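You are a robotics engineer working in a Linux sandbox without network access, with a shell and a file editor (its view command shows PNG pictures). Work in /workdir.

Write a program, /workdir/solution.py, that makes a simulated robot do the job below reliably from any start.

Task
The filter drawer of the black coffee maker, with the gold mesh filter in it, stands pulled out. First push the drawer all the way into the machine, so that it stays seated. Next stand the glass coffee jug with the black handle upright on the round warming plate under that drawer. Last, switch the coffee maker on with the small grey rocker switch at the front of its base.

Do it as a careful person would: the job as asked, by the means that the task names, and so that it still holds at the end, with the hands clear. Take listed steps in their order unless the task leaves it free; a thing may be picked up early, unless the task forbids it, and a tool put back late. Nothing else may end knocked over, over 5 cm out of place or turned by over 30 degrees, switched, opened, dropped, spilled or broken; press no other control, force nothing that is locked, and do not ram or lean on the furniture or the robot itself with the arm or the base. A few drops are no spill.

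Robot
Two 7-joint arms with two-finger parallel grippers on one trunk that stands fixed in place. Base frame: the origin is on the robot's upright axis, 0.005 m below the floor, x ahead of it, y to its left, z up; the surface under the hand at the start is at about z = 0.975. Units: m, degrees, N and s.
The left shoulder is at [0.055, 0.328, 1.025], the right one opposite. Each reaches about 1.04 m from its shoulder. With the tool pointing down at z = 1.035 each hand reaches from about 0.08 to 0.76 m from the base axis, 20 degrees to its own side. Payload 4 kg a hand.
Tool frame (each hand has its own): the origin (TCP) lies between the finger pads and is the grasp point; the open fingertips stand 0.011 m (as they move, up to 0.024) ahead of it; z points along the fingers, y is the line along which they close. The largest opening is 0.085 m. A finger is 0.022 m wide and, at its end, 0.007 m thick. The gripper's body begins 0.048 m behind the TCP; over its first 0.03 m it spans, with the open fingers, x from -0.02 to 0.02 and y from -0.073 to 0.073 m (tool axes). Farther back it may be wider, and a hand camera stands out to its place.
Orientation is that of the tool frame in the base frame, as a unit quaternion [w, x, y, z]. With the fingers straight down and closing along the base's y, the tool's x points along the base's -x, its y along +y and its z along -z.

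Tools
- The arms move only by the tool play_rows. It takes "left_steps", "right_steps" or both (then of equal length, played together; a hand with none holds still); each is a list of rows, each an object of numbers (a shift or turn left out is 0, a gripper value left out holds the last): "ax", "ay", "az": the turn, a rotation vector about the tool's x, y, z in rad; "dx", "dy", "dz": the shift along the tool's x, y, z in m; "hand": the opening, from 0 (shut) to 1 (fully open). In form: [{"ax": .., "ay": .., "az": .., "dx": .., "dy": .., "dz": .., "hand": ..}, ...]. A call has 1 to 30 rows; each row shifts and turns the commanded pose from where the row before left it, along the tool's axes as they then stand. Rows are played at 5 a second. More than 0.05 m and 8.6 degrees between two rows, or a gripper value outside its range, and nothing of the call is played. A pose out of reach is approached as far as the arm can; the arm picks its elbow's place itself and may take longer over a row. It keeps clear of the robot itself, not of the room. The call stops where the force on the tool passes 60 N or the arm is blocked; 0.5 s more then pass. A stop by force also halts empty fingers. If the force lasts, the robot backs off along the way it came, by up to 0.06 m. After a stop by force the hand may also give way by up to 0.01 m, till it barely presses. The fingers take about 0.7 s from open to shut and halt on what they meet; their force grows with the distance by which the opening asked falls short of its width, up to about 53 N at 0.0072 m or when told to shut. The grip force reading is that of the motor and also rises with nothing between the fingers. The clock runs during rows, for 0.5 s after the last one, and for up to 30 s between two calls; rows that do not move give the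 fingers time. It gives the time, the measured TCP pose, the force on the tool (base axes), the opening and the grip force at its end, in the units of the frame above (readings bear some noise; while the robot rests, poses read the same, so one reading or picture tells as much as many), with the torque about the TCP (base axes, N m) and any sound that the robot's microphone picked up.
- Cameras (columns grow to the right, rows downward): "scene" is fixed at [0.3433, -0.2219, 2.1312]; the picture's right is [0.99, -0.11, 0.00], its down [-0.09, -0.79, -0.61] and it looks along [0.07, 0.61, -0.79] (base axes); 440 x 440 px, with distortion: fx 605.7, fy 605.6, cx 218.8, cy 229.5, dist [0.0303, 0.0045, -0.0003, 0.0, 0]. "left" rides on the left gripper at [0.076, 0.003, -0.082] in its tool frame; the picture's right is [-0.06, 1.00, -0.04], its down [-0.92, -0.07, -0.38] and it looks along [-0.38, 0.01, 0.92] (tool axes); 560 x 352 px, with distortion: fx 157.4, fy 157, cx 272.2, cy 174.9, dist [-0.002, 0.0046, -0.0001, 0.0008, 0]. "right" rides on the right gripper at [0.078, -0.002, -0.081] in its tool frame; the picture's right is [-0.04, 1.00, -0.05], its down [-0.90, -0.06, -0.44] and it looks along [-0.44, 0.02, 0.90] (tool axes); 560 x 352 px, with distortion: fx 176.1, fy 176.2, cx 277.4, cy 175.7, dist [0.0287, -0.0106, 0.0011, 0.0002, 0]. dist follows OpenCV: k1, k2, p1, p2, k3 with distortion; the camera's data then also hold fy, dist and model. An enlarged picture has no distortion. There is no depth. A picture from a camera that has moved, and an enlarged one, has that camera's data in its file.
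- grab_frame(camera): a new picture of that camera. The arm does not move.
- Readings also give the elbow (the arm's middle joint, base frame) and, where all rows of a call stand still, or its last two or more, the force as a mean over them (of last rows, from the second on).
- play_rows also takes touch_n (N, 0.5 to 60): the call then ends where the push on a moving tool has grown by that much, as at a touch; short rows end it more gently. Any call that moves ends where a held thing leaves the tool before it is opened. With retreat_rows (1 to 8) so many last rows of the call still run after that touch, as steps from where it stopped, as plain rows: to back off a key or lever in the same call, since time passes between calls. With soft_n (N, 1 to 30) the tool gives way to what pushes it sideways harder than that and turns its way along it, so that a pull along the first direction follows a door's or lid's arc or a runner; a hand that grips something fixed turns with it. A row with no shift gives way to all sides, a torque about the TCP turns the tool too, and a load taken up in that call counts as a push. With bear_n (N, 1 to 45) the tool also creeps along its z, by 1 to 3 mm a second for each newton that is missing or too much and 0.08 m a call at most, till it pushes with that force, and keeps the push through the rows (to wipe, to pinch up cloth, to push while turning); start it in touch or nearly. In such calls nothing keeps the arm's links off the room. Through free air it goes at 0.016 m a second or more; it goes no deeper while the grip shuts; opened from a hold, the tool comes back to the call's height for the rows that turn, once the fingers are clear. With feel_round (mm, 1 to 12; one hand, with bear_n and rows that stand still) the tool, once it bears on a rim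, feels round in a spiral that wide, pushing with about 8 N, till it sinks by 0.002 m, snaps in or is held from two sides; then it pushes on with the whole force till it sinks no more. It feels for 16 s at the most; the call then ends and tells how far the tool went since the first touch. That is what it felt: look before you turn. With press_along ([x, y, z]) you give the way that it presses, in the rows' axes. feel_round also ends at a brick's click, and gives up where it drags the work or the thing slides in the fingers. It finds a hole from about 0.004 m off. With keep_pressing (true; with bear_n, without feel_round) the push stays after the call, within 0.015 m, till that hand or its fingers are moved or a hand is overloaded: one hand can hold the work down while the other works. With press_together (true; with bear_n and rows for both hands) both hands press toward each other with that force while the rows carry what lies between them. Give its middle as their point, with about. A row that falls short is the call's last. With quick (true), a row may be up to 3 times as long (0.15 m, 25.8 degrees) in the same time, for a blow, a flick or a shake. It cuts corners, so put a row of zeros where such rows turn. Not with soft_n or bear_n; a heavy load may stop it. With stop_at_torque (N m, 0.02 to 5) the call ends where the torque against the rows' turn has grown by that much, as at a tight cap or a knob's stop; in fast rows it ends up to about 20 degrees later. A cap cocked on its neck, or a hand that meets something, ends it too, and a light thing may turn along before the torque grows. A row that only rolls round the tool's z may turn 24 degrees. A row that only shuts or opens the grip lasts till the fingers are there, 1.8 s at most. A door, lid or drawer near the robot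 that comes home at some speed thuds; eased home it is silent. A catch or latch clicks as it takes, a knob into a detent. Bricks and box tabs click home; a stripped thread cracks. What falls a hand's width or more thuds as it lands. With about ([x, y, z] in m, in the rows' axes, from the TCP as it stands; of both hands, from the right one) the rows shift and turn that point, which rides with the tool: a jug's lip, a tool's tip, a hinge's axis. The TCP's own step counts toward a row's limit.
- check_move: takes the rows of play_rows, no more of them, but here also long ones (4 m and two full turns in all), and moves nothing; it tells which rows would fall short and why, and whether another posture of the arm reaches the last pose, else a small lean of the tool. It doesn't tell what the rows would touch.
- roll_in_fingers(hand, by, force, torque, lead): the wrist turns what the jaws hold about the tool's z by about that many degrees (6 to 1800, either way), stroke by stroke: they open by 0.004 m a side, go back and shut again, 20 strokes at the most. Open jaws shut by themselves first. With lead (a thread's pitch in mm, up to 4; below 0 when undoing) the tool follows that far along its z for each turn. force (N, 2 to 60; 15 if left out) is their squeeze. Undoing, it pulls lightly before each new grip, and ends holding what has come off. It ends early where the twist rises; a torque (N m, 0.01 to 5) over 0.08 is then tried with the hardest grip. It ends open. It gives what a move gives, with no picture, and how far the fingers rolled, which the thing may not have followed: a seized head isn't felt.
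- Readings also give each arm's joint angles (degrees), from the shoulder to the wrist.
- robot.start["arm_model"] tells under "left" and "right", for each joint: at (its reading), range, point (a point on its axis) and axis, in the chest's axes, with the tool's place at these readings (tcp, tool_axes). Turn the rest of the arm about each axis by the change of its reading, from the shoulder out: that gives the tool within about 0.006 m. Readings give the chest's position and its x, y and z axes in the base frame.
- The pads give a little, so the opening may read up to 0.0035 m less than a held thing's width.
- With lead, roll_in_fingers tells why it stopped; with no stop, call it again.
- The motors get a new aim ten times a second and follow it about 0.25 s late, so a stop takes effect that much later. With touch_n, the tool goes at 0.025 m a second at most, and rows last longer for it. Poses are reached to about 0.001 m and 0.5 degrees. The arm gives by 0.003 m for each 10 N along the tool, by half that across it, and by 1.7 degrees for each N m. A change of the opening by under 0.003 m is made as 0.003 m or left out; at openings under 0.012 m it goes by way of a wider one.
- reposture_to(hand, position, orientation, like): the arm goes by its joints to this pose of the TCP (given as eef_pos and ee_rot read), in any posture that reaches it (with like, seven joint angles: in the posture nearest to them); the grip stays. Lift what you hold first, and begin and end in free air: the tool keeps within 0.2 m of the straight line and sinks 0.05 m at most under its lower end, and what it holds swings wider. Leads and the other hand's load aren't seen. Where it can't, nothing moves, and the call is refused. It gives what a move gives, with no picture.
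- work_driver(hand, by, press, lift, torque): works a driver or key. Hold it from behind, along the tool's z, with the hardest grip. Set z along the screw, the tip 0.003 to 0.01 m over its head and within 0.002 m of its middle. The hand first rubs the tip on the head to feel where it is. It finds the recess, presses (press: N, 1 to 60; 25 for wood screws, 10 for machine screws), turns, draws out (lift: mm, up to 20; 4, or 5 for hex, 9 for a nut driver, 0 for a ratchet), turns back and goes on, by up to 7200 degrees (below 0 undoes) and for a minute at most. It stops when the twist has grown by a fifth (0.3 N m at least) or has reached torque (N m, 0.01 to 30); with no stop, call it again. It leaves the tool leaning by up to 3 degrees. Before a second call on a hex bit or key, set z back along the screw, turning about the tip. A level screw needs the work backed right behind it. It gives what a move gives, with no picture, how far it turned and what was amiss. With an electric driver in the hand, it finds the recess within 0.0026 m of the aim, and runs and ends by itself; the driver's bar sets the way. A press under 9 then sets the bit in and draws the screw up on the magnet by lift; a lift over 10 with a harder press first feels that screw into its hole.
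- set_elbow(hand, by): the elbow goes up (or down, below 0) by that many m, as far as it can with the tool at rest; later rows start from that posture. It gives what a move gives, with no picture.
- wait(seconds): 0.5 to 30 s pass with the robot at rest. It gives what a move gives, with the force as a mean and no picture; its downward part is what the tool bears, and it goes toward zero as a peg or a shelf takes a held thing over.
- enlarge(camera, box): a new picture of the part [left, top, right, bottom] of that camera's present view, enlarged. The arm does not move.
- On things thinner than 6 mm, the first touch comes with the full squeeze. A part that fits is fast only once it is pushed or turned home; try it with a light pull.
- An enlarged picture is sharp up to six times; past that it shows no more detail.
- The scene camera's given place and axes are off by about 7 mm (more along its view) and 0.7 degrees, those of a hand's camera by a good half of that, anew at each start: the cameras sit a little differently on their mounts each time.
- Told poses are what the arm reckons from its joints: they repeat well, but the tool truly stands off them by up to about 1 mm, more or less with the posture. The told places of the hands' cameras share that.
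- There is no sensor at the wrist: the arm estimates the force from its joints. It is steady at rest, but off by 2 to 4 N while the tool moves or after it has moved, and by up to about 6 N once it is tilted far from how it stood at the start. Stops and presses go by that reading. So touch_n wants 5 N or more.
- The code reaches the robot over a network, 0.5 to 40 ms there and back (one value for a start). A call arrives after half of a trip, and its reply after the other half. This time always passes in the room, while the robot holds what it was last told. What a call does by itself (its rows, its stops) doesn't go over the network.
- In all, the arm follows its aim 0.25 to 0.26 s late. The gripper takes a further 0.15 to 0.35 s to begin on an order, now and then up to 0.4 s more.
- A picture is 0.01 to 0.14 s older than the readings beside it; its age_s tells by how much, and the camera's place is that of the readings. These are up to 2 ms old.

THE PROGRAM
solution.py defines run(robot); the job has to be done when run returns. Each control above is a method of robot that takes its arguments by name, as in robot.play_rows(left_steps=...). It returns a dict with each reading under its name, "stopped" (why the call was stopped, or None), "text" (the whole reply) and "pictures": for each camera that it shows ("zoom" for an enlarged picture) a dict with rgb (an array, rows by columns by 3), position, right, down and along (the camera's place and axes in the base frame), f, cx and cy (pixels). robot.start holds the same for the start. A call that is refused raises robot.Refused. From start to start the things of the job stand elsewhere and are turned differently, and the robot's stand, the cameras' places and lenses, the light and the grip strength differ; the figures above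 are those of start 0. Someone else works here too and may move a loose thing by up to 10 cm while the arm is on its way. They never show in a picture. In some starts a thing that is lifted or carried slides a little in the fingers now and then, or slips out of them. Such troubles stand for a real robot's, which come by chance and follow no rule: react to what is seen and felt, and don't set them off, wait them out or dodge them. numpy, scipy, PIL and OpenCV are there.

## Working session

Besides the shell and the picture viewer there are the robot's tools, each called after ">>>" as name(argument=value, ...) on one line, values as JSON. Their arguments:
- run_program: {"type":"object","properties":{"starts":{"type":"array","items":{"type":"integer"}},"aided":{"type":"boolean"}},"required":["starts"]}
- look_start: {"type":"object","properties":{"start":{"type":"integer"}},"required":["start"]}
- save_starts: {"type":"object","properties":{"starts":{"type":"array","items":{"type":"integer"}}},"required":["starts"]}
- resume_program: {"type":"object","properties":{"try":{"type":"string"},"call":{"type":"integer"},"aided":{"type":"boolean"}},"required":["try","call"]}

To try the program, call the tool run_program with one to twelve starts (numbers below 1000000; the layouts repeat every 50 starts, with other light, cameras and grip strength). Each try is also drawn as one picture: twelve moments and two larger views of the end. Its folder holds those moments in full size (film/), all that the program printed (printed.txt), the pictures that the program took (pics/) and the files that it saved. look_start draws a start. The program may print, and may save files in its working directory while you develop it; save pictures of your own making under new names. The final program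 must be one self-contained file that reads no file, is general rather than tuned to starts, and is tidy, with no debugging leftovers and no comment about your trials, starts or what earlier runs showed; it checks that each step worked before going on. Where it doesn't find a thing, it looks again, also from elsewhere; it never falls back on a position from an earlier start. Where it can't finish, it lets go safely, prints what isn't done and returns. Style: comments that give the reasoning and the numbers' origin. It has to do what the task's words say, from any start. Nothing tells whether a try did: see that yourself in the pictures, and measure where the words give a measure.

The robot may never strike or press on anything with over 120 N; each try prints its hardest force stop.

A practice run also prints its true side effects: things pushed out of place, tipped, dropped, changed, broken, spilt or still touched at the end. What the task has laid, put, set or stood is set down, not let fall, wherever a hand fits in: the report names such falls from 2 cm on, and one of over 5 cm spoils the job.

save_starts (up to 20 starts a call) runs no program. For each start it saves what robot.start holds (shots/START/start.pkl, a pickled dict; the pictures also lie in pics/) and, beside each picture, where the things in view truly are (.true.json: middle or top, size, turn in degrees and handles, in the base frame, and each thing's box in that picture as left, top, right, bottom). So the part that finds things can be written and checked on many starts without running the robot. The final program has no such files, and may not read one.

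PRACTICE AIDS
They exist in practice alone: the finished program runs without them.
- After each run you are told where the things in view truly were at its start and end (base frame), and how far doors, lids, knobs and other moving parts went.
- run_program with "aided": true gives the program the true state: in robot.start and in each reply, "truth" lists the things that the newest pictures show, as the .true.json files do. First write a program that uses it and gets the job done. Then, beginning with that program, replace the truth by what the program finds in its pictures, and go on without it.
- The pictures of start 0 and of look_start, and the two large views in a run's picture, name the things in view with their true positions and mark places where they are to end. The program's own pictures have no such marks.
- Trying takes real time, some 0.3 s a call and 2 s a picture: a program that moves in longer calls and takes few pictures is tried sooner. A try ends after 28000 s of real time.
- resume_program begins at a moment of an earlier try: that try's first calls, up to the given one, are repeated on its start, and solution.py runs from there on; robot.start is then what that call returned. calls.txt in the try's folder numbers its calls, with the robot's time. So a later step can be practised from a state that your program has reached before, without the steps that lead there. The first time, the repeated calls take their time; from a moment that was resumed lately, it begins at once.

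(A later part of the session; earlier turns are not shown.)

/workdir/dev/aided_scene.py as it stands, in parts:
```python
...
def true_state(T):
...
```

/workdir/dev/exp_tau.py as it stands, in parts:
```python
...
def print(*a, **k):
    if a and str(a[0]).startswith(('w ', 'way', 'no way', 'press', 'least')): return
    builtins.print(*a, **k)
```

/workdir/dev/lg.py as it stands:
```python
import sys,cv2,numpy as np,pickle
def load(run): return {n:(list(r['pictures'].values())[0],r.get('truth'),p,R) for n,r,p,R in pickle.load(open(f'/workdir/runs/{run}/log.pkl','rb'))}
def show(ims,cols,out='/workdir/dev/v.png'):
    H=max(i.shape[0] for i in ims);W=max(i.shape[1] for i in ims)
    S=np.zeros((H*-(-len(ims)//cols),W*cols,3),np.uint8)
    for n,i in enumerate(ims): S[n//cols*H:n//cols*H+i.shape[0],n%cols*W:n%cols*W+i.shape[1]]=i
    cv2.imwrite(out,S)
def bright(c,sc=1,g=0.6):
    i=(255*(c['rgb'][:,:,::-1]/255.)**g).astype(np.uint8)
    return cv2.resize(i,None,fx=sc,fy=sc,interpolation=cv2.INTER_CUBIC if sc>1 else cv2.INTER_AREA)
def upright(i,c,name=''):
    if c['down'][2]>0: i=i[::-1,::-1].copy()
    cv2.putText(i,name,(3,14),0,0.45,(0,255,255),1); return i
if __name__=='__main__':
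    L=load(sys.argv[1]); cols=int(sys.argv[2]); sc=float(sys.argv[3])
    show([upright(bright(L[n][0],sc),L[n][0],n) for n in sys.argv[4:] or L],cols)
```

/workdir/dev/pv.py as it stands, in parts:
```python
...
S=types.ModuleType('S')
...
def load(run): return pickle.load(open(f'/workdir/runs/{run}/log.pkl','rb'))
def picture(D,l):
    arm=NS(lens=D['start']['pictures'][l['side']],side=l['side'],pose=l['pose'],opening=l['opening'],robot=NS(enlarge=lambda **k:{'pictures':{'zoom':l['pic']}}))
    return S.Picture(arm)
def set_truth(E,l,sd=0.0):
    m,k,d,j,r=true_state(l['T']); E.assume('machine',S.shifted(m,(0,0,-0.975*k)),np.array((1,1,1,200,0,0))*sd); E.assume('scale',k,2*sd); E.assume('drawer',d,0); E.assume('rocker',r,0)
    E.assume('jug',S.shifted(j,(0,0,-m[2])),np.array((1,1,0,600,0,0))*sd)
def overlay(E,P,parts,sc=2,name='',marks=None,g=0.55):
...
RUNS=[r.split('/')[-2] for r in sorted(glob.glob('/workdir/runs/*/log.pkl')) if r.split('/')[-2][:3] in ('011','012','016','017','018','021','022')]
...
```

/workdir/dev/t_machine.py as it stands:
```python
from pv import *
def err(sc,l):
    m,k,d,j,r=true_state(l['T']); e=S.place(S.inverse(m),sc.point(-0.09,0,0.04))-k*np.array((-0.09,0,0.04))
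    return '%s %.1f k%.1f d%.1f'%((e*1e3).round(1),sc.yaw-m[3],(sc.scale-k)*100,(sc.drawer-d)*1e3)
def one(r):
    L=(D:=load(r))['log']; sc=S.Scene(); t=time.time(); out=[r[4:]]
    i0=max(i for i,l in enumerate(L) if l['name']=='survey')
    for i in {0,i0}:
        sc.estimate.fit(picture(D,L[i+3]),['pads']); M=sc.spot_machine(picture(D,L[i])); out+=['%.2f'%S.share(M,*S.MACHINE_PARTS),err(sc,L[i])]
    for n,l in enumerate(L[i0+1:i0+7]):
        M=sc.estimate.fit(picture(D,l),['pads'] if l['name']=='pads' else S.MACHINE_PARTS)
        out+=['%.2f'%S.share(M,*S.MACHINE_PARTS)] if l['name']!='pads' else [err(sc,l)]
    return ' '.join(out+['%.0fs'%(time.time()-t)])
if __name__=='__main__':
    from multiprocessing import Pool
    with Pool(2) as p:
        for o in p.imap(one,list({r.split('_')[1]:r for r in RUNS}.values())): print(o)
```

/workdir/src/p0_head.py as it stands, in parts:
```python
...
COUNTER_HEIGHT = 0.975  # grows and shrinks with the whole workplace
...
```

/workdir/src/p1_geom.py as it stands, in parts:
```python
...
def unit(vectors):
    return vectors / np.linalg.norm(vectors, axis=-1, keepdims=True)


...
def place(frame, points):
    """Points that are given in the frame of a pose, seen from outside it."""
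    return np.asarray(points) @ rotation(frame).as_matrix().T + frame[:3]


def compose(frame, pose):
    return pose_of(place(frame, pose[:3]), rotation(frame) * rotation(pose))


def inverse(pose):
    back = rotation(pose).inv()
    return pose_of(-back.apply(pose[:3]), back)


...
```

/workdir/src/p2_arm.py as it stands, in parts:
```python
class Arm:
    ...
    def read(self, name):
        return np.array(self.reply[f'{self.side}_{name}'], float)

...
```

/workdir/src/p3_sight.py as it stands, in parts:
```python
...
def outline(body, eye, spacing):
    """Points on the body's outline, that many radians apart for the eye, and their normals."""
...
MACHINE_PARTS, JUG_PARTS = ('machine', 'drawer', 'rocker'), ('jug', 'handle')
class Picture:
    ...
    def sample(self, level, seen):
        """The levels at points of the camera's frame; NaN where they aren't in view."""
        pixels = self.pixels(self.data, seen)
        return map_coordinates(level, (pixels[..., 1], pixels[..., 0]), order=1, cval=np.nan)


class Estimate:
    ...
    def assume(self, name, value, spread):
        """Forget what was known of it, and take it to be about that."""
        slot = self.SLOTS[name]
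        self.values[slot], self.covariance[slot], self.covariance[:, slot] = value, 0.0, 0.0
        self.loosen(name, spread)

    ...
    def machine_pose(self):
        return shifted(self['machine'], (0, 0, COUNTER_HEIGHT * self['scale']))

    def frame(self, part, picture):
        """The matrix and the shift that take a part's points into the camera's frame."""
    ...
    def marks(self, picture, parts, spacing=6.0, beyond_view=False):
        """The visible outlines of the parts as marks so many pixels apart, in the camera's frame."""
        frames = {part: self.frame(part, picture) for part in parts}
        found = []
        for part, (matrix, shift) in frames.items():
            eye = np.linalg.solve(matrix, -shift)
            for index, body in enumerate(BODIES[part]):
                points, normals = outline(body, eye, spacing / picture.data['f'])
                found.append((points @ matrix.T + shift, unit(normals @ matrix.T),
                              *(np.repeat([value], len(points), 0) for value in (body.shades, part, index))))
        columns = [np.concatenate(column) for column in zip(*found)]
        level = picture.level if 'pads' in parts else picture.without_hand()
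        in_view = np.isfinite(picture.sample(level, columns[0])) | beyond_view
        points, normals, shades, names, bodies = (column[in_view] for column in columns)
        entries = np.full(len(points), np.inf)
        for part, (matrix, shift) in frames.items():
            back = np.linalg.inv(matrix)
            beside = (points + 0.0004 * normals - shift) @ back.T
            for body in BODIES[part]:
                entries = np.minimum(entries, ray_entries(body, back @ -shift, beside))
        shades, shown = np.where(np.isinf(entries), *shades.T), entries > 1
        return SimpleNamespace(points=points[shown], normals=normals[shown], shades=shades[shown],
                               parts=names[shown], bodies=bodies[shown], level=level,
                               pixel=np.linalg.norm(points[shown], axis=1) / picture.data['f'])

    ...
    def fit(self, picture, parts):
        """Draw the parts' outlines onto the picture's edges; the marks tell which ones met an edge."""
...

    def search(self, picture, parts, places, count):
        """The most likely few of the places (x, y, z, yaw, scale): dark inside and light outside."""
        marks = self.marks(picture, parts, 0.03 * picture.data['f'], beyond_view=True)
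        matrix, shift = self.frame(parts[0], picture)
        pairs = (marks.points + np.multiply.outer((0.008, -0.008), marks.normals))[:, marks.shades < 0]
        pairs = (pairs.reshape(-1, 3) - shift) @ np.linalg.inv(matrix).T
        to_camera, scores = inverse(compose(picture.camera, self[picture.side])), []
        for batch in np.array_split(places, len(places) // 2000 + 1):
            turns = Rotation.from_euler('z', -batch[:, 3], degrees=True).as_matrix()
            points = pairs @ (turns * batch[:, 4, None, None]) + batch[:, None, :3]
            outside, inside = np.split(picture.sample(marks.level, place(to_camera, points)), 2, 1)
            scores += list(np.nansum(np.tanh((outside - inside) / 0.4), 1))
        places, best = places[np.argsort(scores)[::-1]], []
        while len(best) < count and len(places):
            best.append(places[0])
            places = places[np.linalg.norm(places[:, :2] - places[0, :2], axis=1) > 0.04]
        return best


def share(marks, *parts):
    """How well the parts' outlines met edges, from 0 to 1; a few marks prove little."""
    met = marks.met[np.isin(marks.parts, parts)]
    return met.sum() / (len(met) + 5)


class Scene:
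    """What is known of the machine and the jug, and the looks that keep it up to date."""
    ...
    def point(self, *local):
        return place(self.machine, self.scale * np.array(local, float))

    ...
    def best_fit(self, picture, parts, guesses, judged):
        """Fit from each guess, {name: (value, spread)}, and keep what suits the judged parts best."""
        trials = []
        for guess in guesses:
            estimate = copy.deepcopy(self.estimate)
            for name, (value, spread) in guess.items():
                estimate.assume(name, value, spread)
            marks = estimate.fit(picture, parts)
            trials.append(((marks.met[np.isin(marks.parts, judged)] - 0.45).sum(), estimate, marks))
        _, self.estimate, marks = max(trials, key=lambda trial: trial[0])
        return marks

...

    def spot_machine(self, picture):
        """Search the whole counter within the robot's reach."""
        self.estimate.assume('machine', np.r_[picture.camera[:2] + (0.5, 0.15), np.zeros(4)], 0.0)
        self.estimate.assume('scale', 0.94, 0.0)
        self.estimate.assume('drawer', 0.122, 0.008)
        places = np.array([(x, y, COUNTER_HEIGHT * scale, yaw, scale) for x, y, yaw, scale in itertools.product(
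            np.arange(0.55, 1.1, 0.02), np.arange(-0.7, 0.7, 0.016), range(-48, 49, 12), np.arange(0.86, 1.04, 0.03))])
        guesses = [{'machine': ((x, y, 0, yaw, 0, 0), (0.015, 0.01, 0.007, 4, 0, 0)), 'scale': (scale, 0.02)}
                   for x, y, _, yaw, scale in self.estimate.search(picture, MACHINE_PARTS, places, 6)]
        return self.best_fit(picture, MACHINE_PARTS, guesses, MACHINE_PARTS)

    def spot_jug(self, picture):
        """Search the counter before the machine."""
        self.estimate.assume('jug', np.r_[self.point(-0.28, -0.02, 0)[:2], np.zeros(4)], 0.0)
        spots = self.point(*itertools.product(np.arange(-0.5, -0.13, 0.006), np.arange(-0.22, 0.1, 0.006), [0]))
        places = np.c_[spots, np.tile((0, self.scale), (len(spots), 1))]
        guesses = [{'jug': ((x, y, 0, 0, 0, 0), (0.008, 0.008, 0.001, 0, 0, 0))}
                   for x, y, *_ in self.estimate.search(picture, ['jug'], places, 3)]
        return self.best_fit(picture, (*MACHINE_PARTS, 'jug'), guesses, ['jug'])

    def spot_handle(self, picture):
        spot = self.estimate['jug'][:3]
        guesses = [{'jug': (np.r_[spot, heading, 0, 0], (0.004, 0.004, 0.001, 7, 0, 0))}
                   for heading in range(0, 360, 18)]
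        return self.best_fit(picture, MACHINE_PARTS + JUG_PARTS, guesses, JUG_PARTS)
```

View /workdir/dev/v.png

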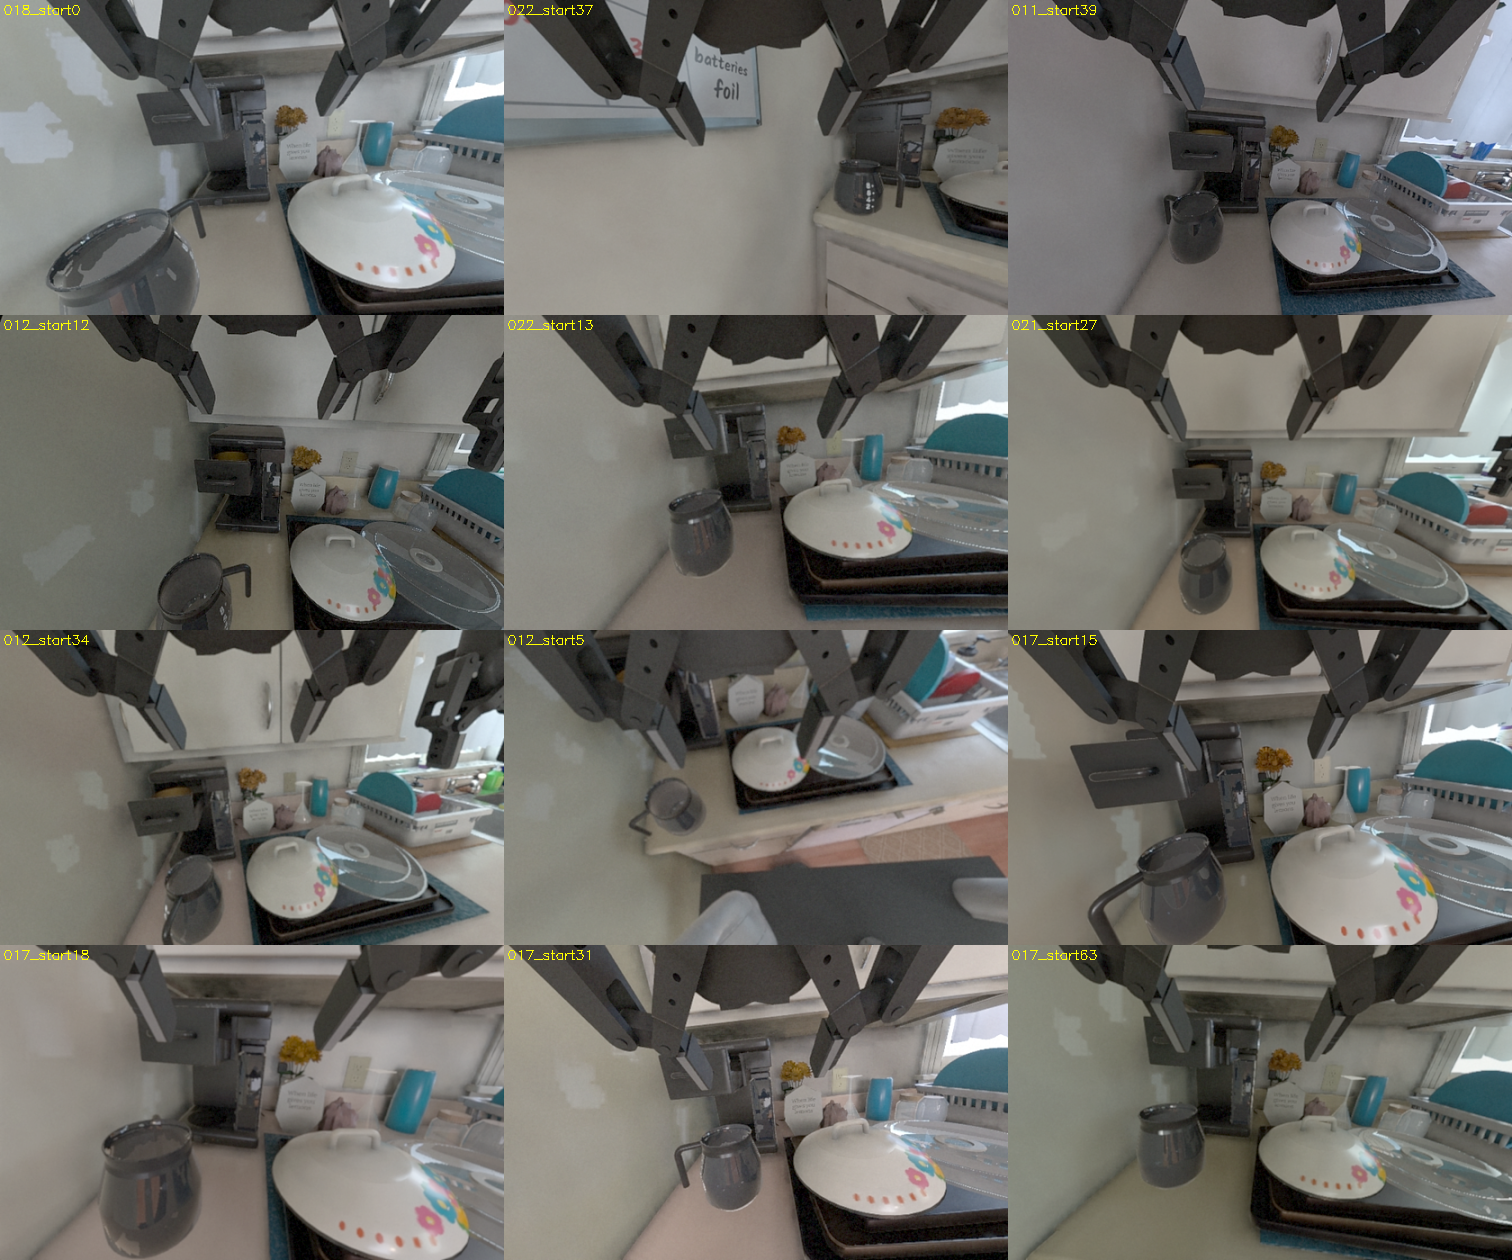

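```bash
cd /workdir; python3 - <<'E'
s=open('src/p3_sight.py').read()
a=s.index("    def search(self, picture"); b=s.index("def share(marks")
s=s[:a]+'''    def assuming(self, guess):
        """A copy in which the guess, {name: (value, spread)}, replaces what was known."""
        estimate = copy.deepcopy(self)
        for name, (value, spread) in guess.items():
            estimate.assume(name, value, spread)
        return estimate

    def contrast(self, picture, parts, places):
        """How much darker it is inside the parts' outline than outside, with them moved to each place."""
        marks = self.marks(picture, parts, 0.025 * picture.data['f'], beyond_view=True)
        matrix, shift = self.frame(parts[0], picture)
        pairs = (marks.points + np.multiply.outer((0.009, -0.009), marks.normals))[:, marks.outermost]
        pairs = (pairs.reshape(-1, 3) - shift) @ np.linalg.inv(matrix).T
        turns = Rotation.from_euler('z', -places[:, 3], degrees=True).as_matrix()
        points = pairs @ (turns * places[:, 4, None, None]) + places[:, None, :3]
        seen = place(inverse(compose(picture.camera, self[picture.side])), points)
        outside, inside = np.split(picture.sample(marks.level, seen), 2, axis=1)
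        return np.nan_to_num(np.tanh((outside - inside) / 0.4)).mean(1)

    def search(self, picture, parts, places, guess, count):
        """The guesses for the most likely few of the places (x, y, z, yaw, scale)."""
        # Places that are seen from about the same side share one outline.
        back = Rotation.from_euler('z', -places[:, 3], degrees=True)
        aspects = np.rint(7 * unit(back.apply(picture.camera[:3] - places[:, :3]))) @ (400, 20, 1)
        scores = np.zeros(len(places))
        for aspect in set(aspects):
            alike = np.flatnonzero(aspects == aspect)
            typical = self.assuming(guess(*places[alike[len(alike) // 2]]))
            scores[alike] = typical.contrast(picture, parts, places[alike])
        places, guesses = places[np.argsort(-scores)], []
        while len(guesses) < count and len(places):
            guesses.append(guess(*places[0]))
            places = places[(np.abs(places - places[0]) > (0.03, 0.03, 0.02, 10, 1)).any(1)]
        return guesses


'''+s[b:]
s=s.replace("""                               parts=names[shown], bodies=bodies[shown], level=level,""","""                               parts=names[shown], bodies=bodies[shown], level=level,
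                               outermost=np.isinf(entries[shown]),""")
s=s.replace("""            estimate = copy.deepcopy(self.estimate)
            for name, (value, spread) in guess.items():
                estimate.assume(name, value, spread)
            marks =""","""            estimate = self.estimate.assuming(guess)
            marks =""")
a=s.index("    def spot_machine"); b=s.index("    def spot_handle")
s=s[:a]+'''    def spot_machine(self, picture):
        """Search the whole counter within the robot's reach."""
        def guess(x, y, z, yaw, scale):
            return {'machine': ((x, y, 0, yaw, 0, 0), (0.015, 0.01, 0.007, 4, 0, 0)),
                    'scale': (scale, 0.015), 'drawer': (0.122, 0.008)}

        grid = itertools.product(np.arange(0.55, 1.1, 0.02), np.arange(-0.7, 0.7, 0.014),
                                 range(-48, 49, 8), np.arange(0.85, 1.05, 0.015))
        places = np.array([(x, y, COUNTER_HEIGHT * scale, yaw, scale) for x, y, yaw, scale in grid])
        guesses = self.estimate.search(picture, MACHINE_PARTS, places, guess, 6)
        self.guesses = guesses
        return self.best_fit(picture, MACHINE_PARTS, guesses, MACHINE_PARTS)

    def spot_jug(self, picture):
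        """Search the counter before the machine."""
        def guess(x, y, z, yaw, scale):
            return {'jug': ((x, y, 0, 0, 0, 0), (0.008, 0.008, 0.001, 0, 0, 0))}

        spots = self.point(*itertools.product(np.arange(-0.5, -0.13, 0.006), np.arange(-0.22, 0.1, 0.006), [0]))
        places = np.c_[spots, np.tile((0, self.scale), (len(spots), 1))]
        guesses = self.estimate.search(picture, ['jug'], places, guess, 3)
        return self.best_fit(picture, (*MACHINE_PARTS, 'jug'), guesses, ['jug'])

'''+s[b:]
open('src/p3_sight.py','w').write(s)
E
cat > dev/t_search.py <<'E'
from pv import *
from t_machine import err
def one(r):
    L=(D:=load(r))['log']; sc=S.Scene(); t=time.time(); out=[r]
    for i in [i for i,l in enumerate(L) if l['name']=='survey']:
        sc.estimate.fit(picture(D,L[i+3]),['pads']); M=sc.spot_machine(picture(D,L[i])); out+=['%.2f'%S.share(M,*S.MACHINE_PARTS),err(sc,L[i])]
        m,k,d,j,_=true_state(L[i]['T'])
        out+=[' '.join('(%d %d %d %.0f)'%(1e3*(g['machine'][0][0]-m[0]),1e3*(g['machine'][0][1]-m[1]),g['machine'][0][3]-m[3],100*(g['scale'][0]-k)) for g in sc.guesses[:3])]
    return ' '.join(out+['%.0fs'%(time.time()-t)])
if __name__=='__main__':
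    from multiprocessing import Pool
    with Pool(2) as p:
        for o in p.imap(one,sys.argv[1:] or list({r.split('_')[1]:r for r in RUNS}.values())): print(o,flush=True)
E
cd dev; OMP_NUM_THREADS=1 timeout 560 python3 t_search.py
```

```text
018_start0 0.83 [ 1.  -0.8 -0.3] -0.1 k-0.1 d1.7 (-12 -3 0 0) (87 80 8 -1) (67 -3 24 -9) 6s
022_start37 0.72 [-200.2 -271.2  -58.5] 6.0 k-5.6 d-6.2 (-66 81 39 -15) (-46 81 15 -14) (-286 -114 7 -6) 0.77 [ 0.  -3.6 -1.5] -1.1 k-0.5 d-3.8 (-6 -2 0 -0) (33 -2 0 -0) (-46 -30 39 3) 13s
011_start39 0.70 [4.8 1.8 1.1] -1.2 k-0.9 d0.8 (-68 22 19 2) (11 -5 -4 -1) (91 78 3 -4) 5s
012_start12 0.79 [ 3.5 -1.9  1.7] -0.2 k-0.6 d3.2 (-2 -7 0 -1) (-42 20 16 2) (-82 20 24 1) 6s
022_start13 0.54 [ -42.1 -130.9   26.9] 9.2 k2.1 d-5.3 (-45 -107 9 2) (154 -9 33 -12) (174 -9 33 -15) 6s
021_start27 0.77 [11.6  5.9 -7.1] -2.0 k-1.2 d1.0 (14 5 -3 -2) (-45 19 4 1) (34 75 36 -2) 6s
012_start34 0.68 [ 19.   10.4 -11. ] -4.3 k-2.5 d-7.1 (22 10 -5 -3) (42 80 10 -3) (-17 66 18 -3) 6s
012_start5 0.52 [ -17.7 -217.6  -32.6] -1.3 k-3.4 d-6.6 (77 -99 1 -6) (57 96 25 -6) (-42 -239 -6 -5) 5s
017_start15 0.75 [ 0.2  2.8 -1.6] -0.8 k0.0 d-3.6 (147 -6 -2 -13) (-12 91 29 -1) (187 7 -10 -14) 6s
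017_start18 0.80 [-0.7 -0.4  1.6] 0.2 k-0.7 d-0.6 (-16 -4 -1 -1) (83 -18 22 -10) (103 -46 46 -14) 6s
017_start31 0.73 [18.   5.1 -2.6] -3.4 k0.1 d0.3 (-60 48 9 -16) (39 6 -6 -1) (19 90 25 -1) 6s
017_start63 0.64 [90.5  3.4 -8.3] 2.1 k-1.3 d-4.2 (114 4 17 -10) (154 -9 9 -12) (134 -9 33 -13) 6s
017_start8 0.62 [-17.9  -1.7   1.3] 7.9 k0.7 d-2.3 (179 -65 15 4) (-20 18 7 1) (219 -9 -8 -13) 6s
022_start1 0.77 [-3.3 -6.1  4.8] -0.2 k-0.9 d4.2 (0 10 11 -1) (0 24 -4 -1) (59 38 -12 -4) 6s
022_start19 0.77 [-5.7  1.6  3.4] 5.6 k-1.0 d-5.9 (-12 18 3 -1) (-52 4 27 -1) (67 46 -12 -2) 6s
022_start24 0.73 [-19.7  -1.9   5.5] 8.4 k0.6 d-3.6 (50 78 8 -4) (-29 8 8 1) (-9 8 8 -2) 6s
022_start6 0.60 [-30.4  34.7   3.1] 28.3 k0.1 d0.5 (-167 -229 -21 -2) (12 64 26 -3) (-7 64 10 -3) 6s
```

```bash
cd /workdir/dev; cat > /tmp/a.py <<'E'
import sys; sys.path.insert(0,'/workdir/dev')
from pv import *
ims=[]
for r in ('022_start13','017_start15','022_start6'):
    L=(D:=load(r))['log']; sc=S.Scene(); sc.estimate.fit(picture(D,L[3]),['pads']); P=picture(D,L[0]); E0=S.copy.deepcopy(sc.estimate)
    sc.spot_machine(P)
    E=E0.assuming(sc.guesses[0]); T=S.copy.deepcopy(E0); set_truth(T,L[0])
    for e in (E,T):
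        c=e.contrast(P,S.MACHINE_PARTS,np.array([np.r_[e.machine_pose()[:4],e['scale']]]))[0]
        im=overlay(e,P,S.MACHINE_PARTS,2,''); im=im[100:600,150:850].copy(); cv2.putText(im,'%s %.2f'%(r,c),(3,14),0,0.5,(0,255,255),1); ims.append(im)
show(ims,2)
E
OMP_NUM_THREADS=1 python3 /tmp/a.py
```

```text
(no output)
```

View /workdir/dev/v.png

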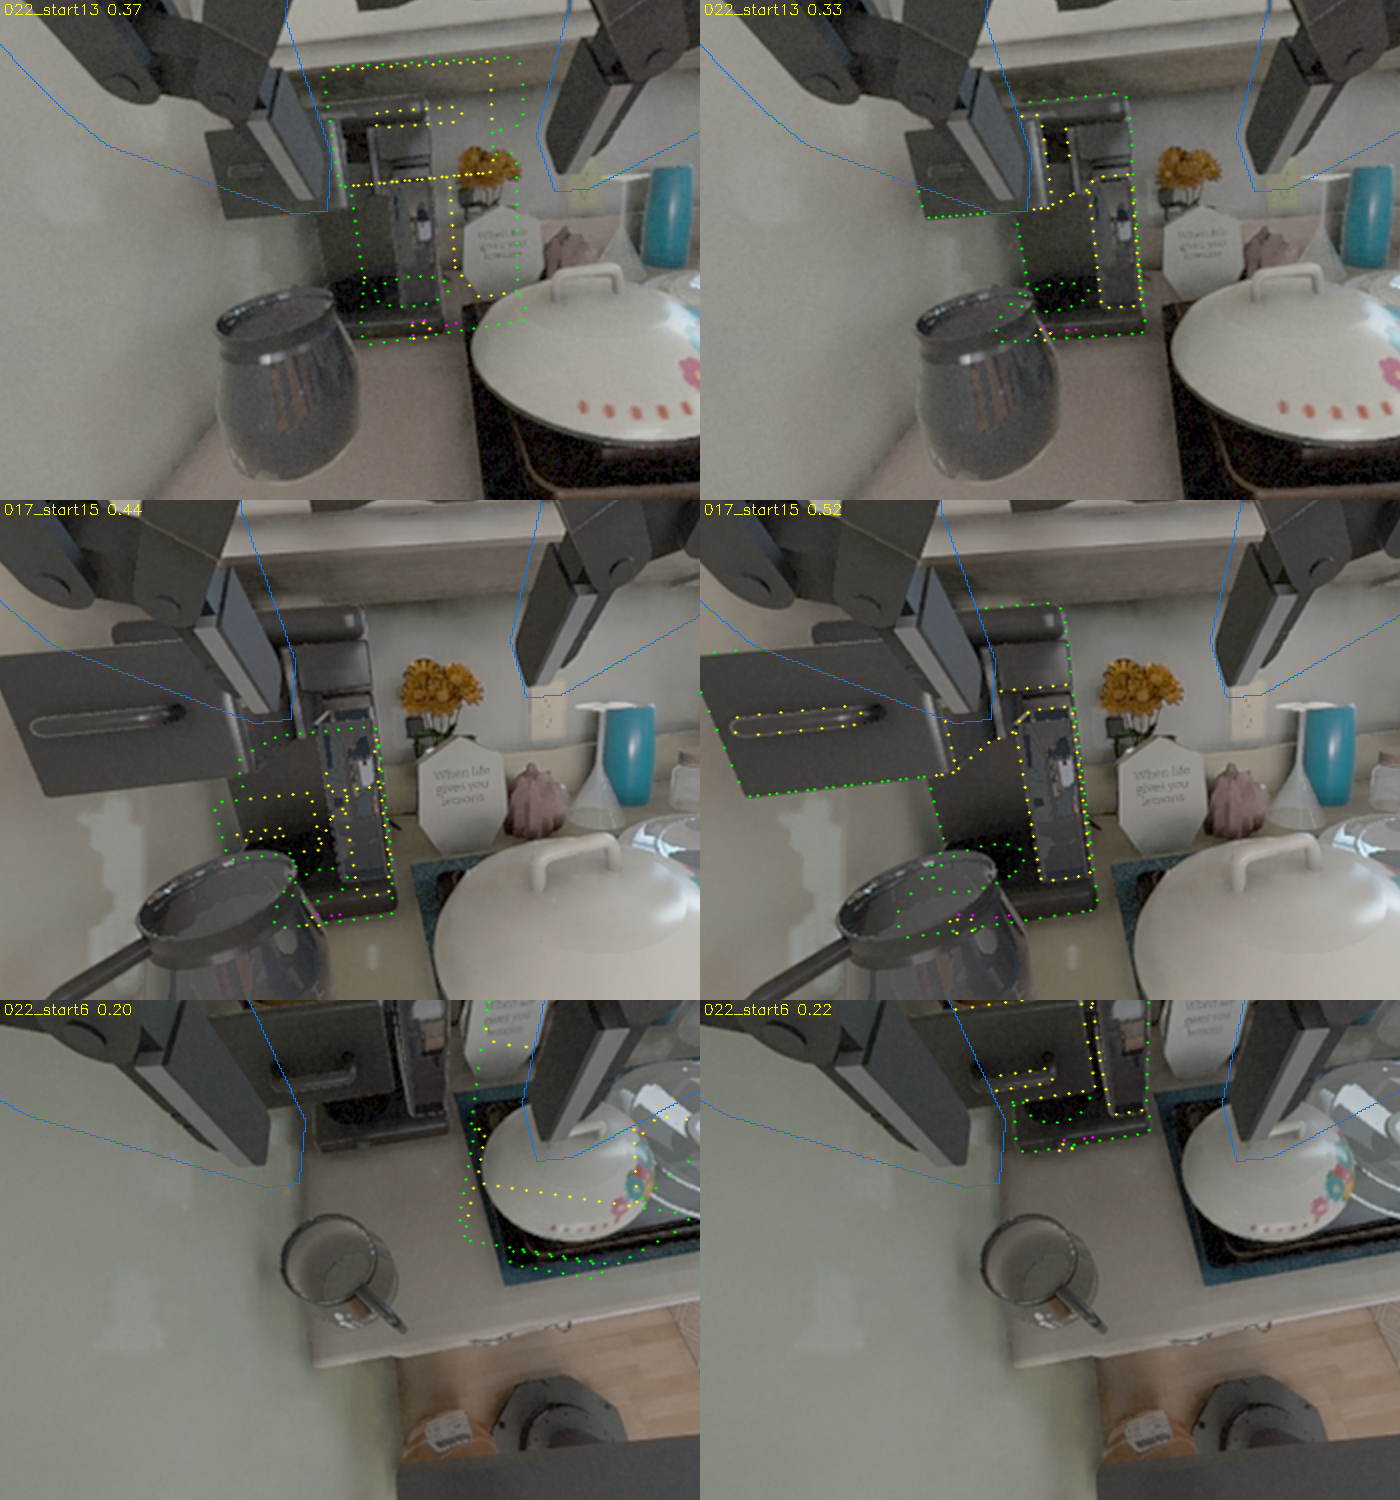

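```bash
cd /workdir; head -5 runs/022_start6/printed.txt; head -12 runs/022_start6/calls.txt | cut -c1-220; cat dev/fake.py | head -120; cat dev/fs.sh dev/fk.sh
```

```text
no way 0; press 9 [1.8 3.  5.7]
no way 0; way 0 3.5 swing [-0.18  0.01] (12, 180, 90) -8 210
w 12.8 68N tilt 0 z 11; w 12.8 68N tilt 3 z 4; press 5 [2.1 3.3 3.6]
way 0 2.7  210 203 (12, 180, 39)
w 12.8 67N tilt 0 z 12; w 12.8 68N tilt 0 z 52; press 9 [0.7 2.7 4.3]
1 0.1 s enlarge
2 0.1 s enlarge
3 0.1 s enlarge
4 0.2 s enlarge
5 1.2 s check_move
6 3.0 s play_rows
7 17.9 s reposture_to
8 18.0 s check_move
9 20.0 s play_rows
10 20.7 s check_move
11 21.4 s play_rows
12 21.5 s enlarge
"""Offline kinematic stand-in for the robot, to test the planner."""
import sys,pickle,time,io,contextlib,numpy as np
sys.path.insert(0,'/workdir/dev')
from tab import truth
src=''.join(open('/workdir/'+f).read() for f in ('src/p0_head.py','src/p1_geom.py','src/p2_arm.py','src/p4_job.py','dev/aided_scene.py'))
import types; S=types.ModuleType('S'); exec(compile(src,'S','exec'),S.__dict__)
S.Job.bear_down=lambda *a:None
class Fake:
    class Refused(Exception): pass
    def __init__(s,n,jug=None):
        s.start=pickle.load(open(f'/workdir/shots/{n}/start.pkl','rb')); s.now=dict(s.start); s.T=truth(n)
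        s.arms={k:S.Arm(s,k) for k in('left','right')}
        s.m,s.k,_,s.jug,_=S.true_state(s.T); s.hold=None
        if jug is not None: s.jug=np.r_[S.place(s.m,s.k*np.r_[jug[:2],0]),s.m[3]+jug[2],0,0]
    def truth(s):
        h=np.radians(s.jug[3]); c=s.T['coffee carafe']
        c.update(centre=s.jug[:3]+0.0235*s.k*np.array([np.cos(h),np.sin(h),0]),yaw=s.jug[3]+90,foot_top_z=[s.jug[2],0]); return s.T
    def reposture_to(s,hand,position,orientation,like):
        a=s.arms[hand]; a.reply=s.now; s.gap(a,np.linspace(a.joints,np.radians(like),20))
        s.now=dict(s.now); s.now.update({hand+'_eef_pos':position,hand+'_ee_rot':orientation,hand+'_joint angles':like}); return s.now
    def gap(s,a,q):
        b=a.balls(q,S.hand_balls(a.opening)[1]); b[...,:3]=S.place(S.inverse(s.m),b[...,:3]); g=S.box_gaps(b,s.k*np.array(S.KITCHEN))
        if g.min()<s.least[0]: s.least=(round(g.min(),3),[int(x) for x in np.unravel_index(g.argmin(),g.shape)[1:]])
    least=(1,0)
    def check_move(s,**k): return {'text':''}
    def play_rows(s,left_steps=None,right_steps=None,**o):
        side='left' if left_steps else 'right'; a=s.arms[side]; a.reply=s.now; p=a.pose; q=a.joints[None]; w=a.opening
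        for r in left_steps or right_steps:
            g=lambda *k:[r.get(x,0) for x in k]
            assert np.linalg.norm(g('dx','dy','dz'))<=0.05 and np.degrees(np.linalg.norm(g('ax','ay','az')))<8.6
            p=S.compose(p,S.pose_of(g('dx','dy','dz'),S.Rotation.from_rotvec(g('ax','ay','az'))))
            q,ok=a.follow(q,p[None])
            if not ok[0]: q,ok=a.follow(q,p[None])
            if not ok[0]: print('SHORT',p,np.degrees(q).round())
            s.gap(a,q)
            tip=S.place(S.inverse(s.m),S.place(p,(0,0,0.024)))/s.k
            dr=s.T['filter drawer']
            if abs(tip[2]-0.285)<0.02 and abs(tip[1])<0.03 and tip[0]>-0.099:
                dr['handles']=[np.array(dr['handles'][0])-np.array(dr['axis'])*dr['now']]; dr['now']=0
            if tip[2]<0.048 and tip[0]>-0.112: s.T['coffee maker switch']={'now':12}
            if s.hold is not None: s.jug=S.compose(p,s.hold)
            if 'hand' in r:
                w=r['hand']*0.085; s.hold=None
                l=S.place(S.inverse(s.jug),p[:3])/s.k
                if w==0 and np.hypot(*l[:2])<0.11 and 0.1<l[2]<0.16:
                    s.hold=S.compose(S.inverse(p),s.jug); w=s.k*(0.007 if np.hypot(*l[:2])<0.07 else 0.014)
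                elif w>0: s.jug[2]=s.m[2]+(0.043*s.k if s.jug[2]>s.m[2]+0.02 else 0)
        s.now=dict(s.now); s.now.update({side+'_eef_pos':p[:3],side+'_ee_rot':np.roll(S.rotation(p).as_quat(),1),side+'_joint angles':np.degrees(q[0]),side+'_gripper_width':w,'stopped':None})
        return s.now
def one(a):
    n,jug=a; o=io.StringIO(); t=time.time()
    with contextlib.redirect_stdout(o): f=Fake(n,jug); j=S.compose(S.inverse(f.m),f.jug); S.run(f)
    return f'== {n} jug {j[:2]/f.k} {j[3]:.0f}  {time.time()-t:.0f}s {f.least[0]} {f.least[1]} '+o.getvalue().replace('no way 0;','-').replace('\n',' | ')+'\n'
def case(n):
    n=int(n)
    if n<40: return n,None
    r=np.random.default_rng(n)
    while True:
        j=np.array([r.uniform(-0.39,-0.17),r.uniform(-0.08,0.048),r.uniform(-180,180)]); h=j[:2]+0.115*np.array([np.cos(np.radians(j[2])),np.sin(np.radians(j[2]))])
        if h[1]<0.12 and h[0]<-0.094 and h[1]>-0.18: return n%40,j
if __name__=='__main__':
    from multiprocessing import Pool
    with Pool(2) as P:
        for r in P.imap(one,[case(n) for n in sys.argv[1:]]): print(r,end='',flush=True)
#!/bin/bash
cd /workdir; OMP_NUM_THREADS=1 timeout 560 python3 dev/fake.py "$@" > /tmp/f.txt
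python3 - "$@" <<'P'
import re,sys,collections
L=open('/tmp/f.txt').read().splitlines(); F=collections.defaultdict(list); T=collections.Counter(); rim=0
for n,l in zip(sys.argv[1:],L):
    m=re.search(r'Not done.*\((.*)\)\.',l)
    if m: F[m[1]].append(n)
    t=re.findall(r'\] \((\d+), ',l); T[len(t)]+=1; rim+=any(int(x)<9 for x in t)
print(len(L),'turns',sorted(T.items()),'rim',rim,'max s',max(int(re.search(r'(\d+)s ',l)[1]) for l in L),'SHORT',sum('SHORT' in l for l in L))
for k,v in F.items(): print(k,len(v),*v)
P
#!/bin/bash
cd /workdir; OMP_NUM_THREADS=1 timeout 400 python3 dev/fake.py "$@" > /tmp/f.txt;  sed 's/way 0 //g; s/Not done:[^(]*/ND/' /tmp/f.txt | cut -c1-230
```

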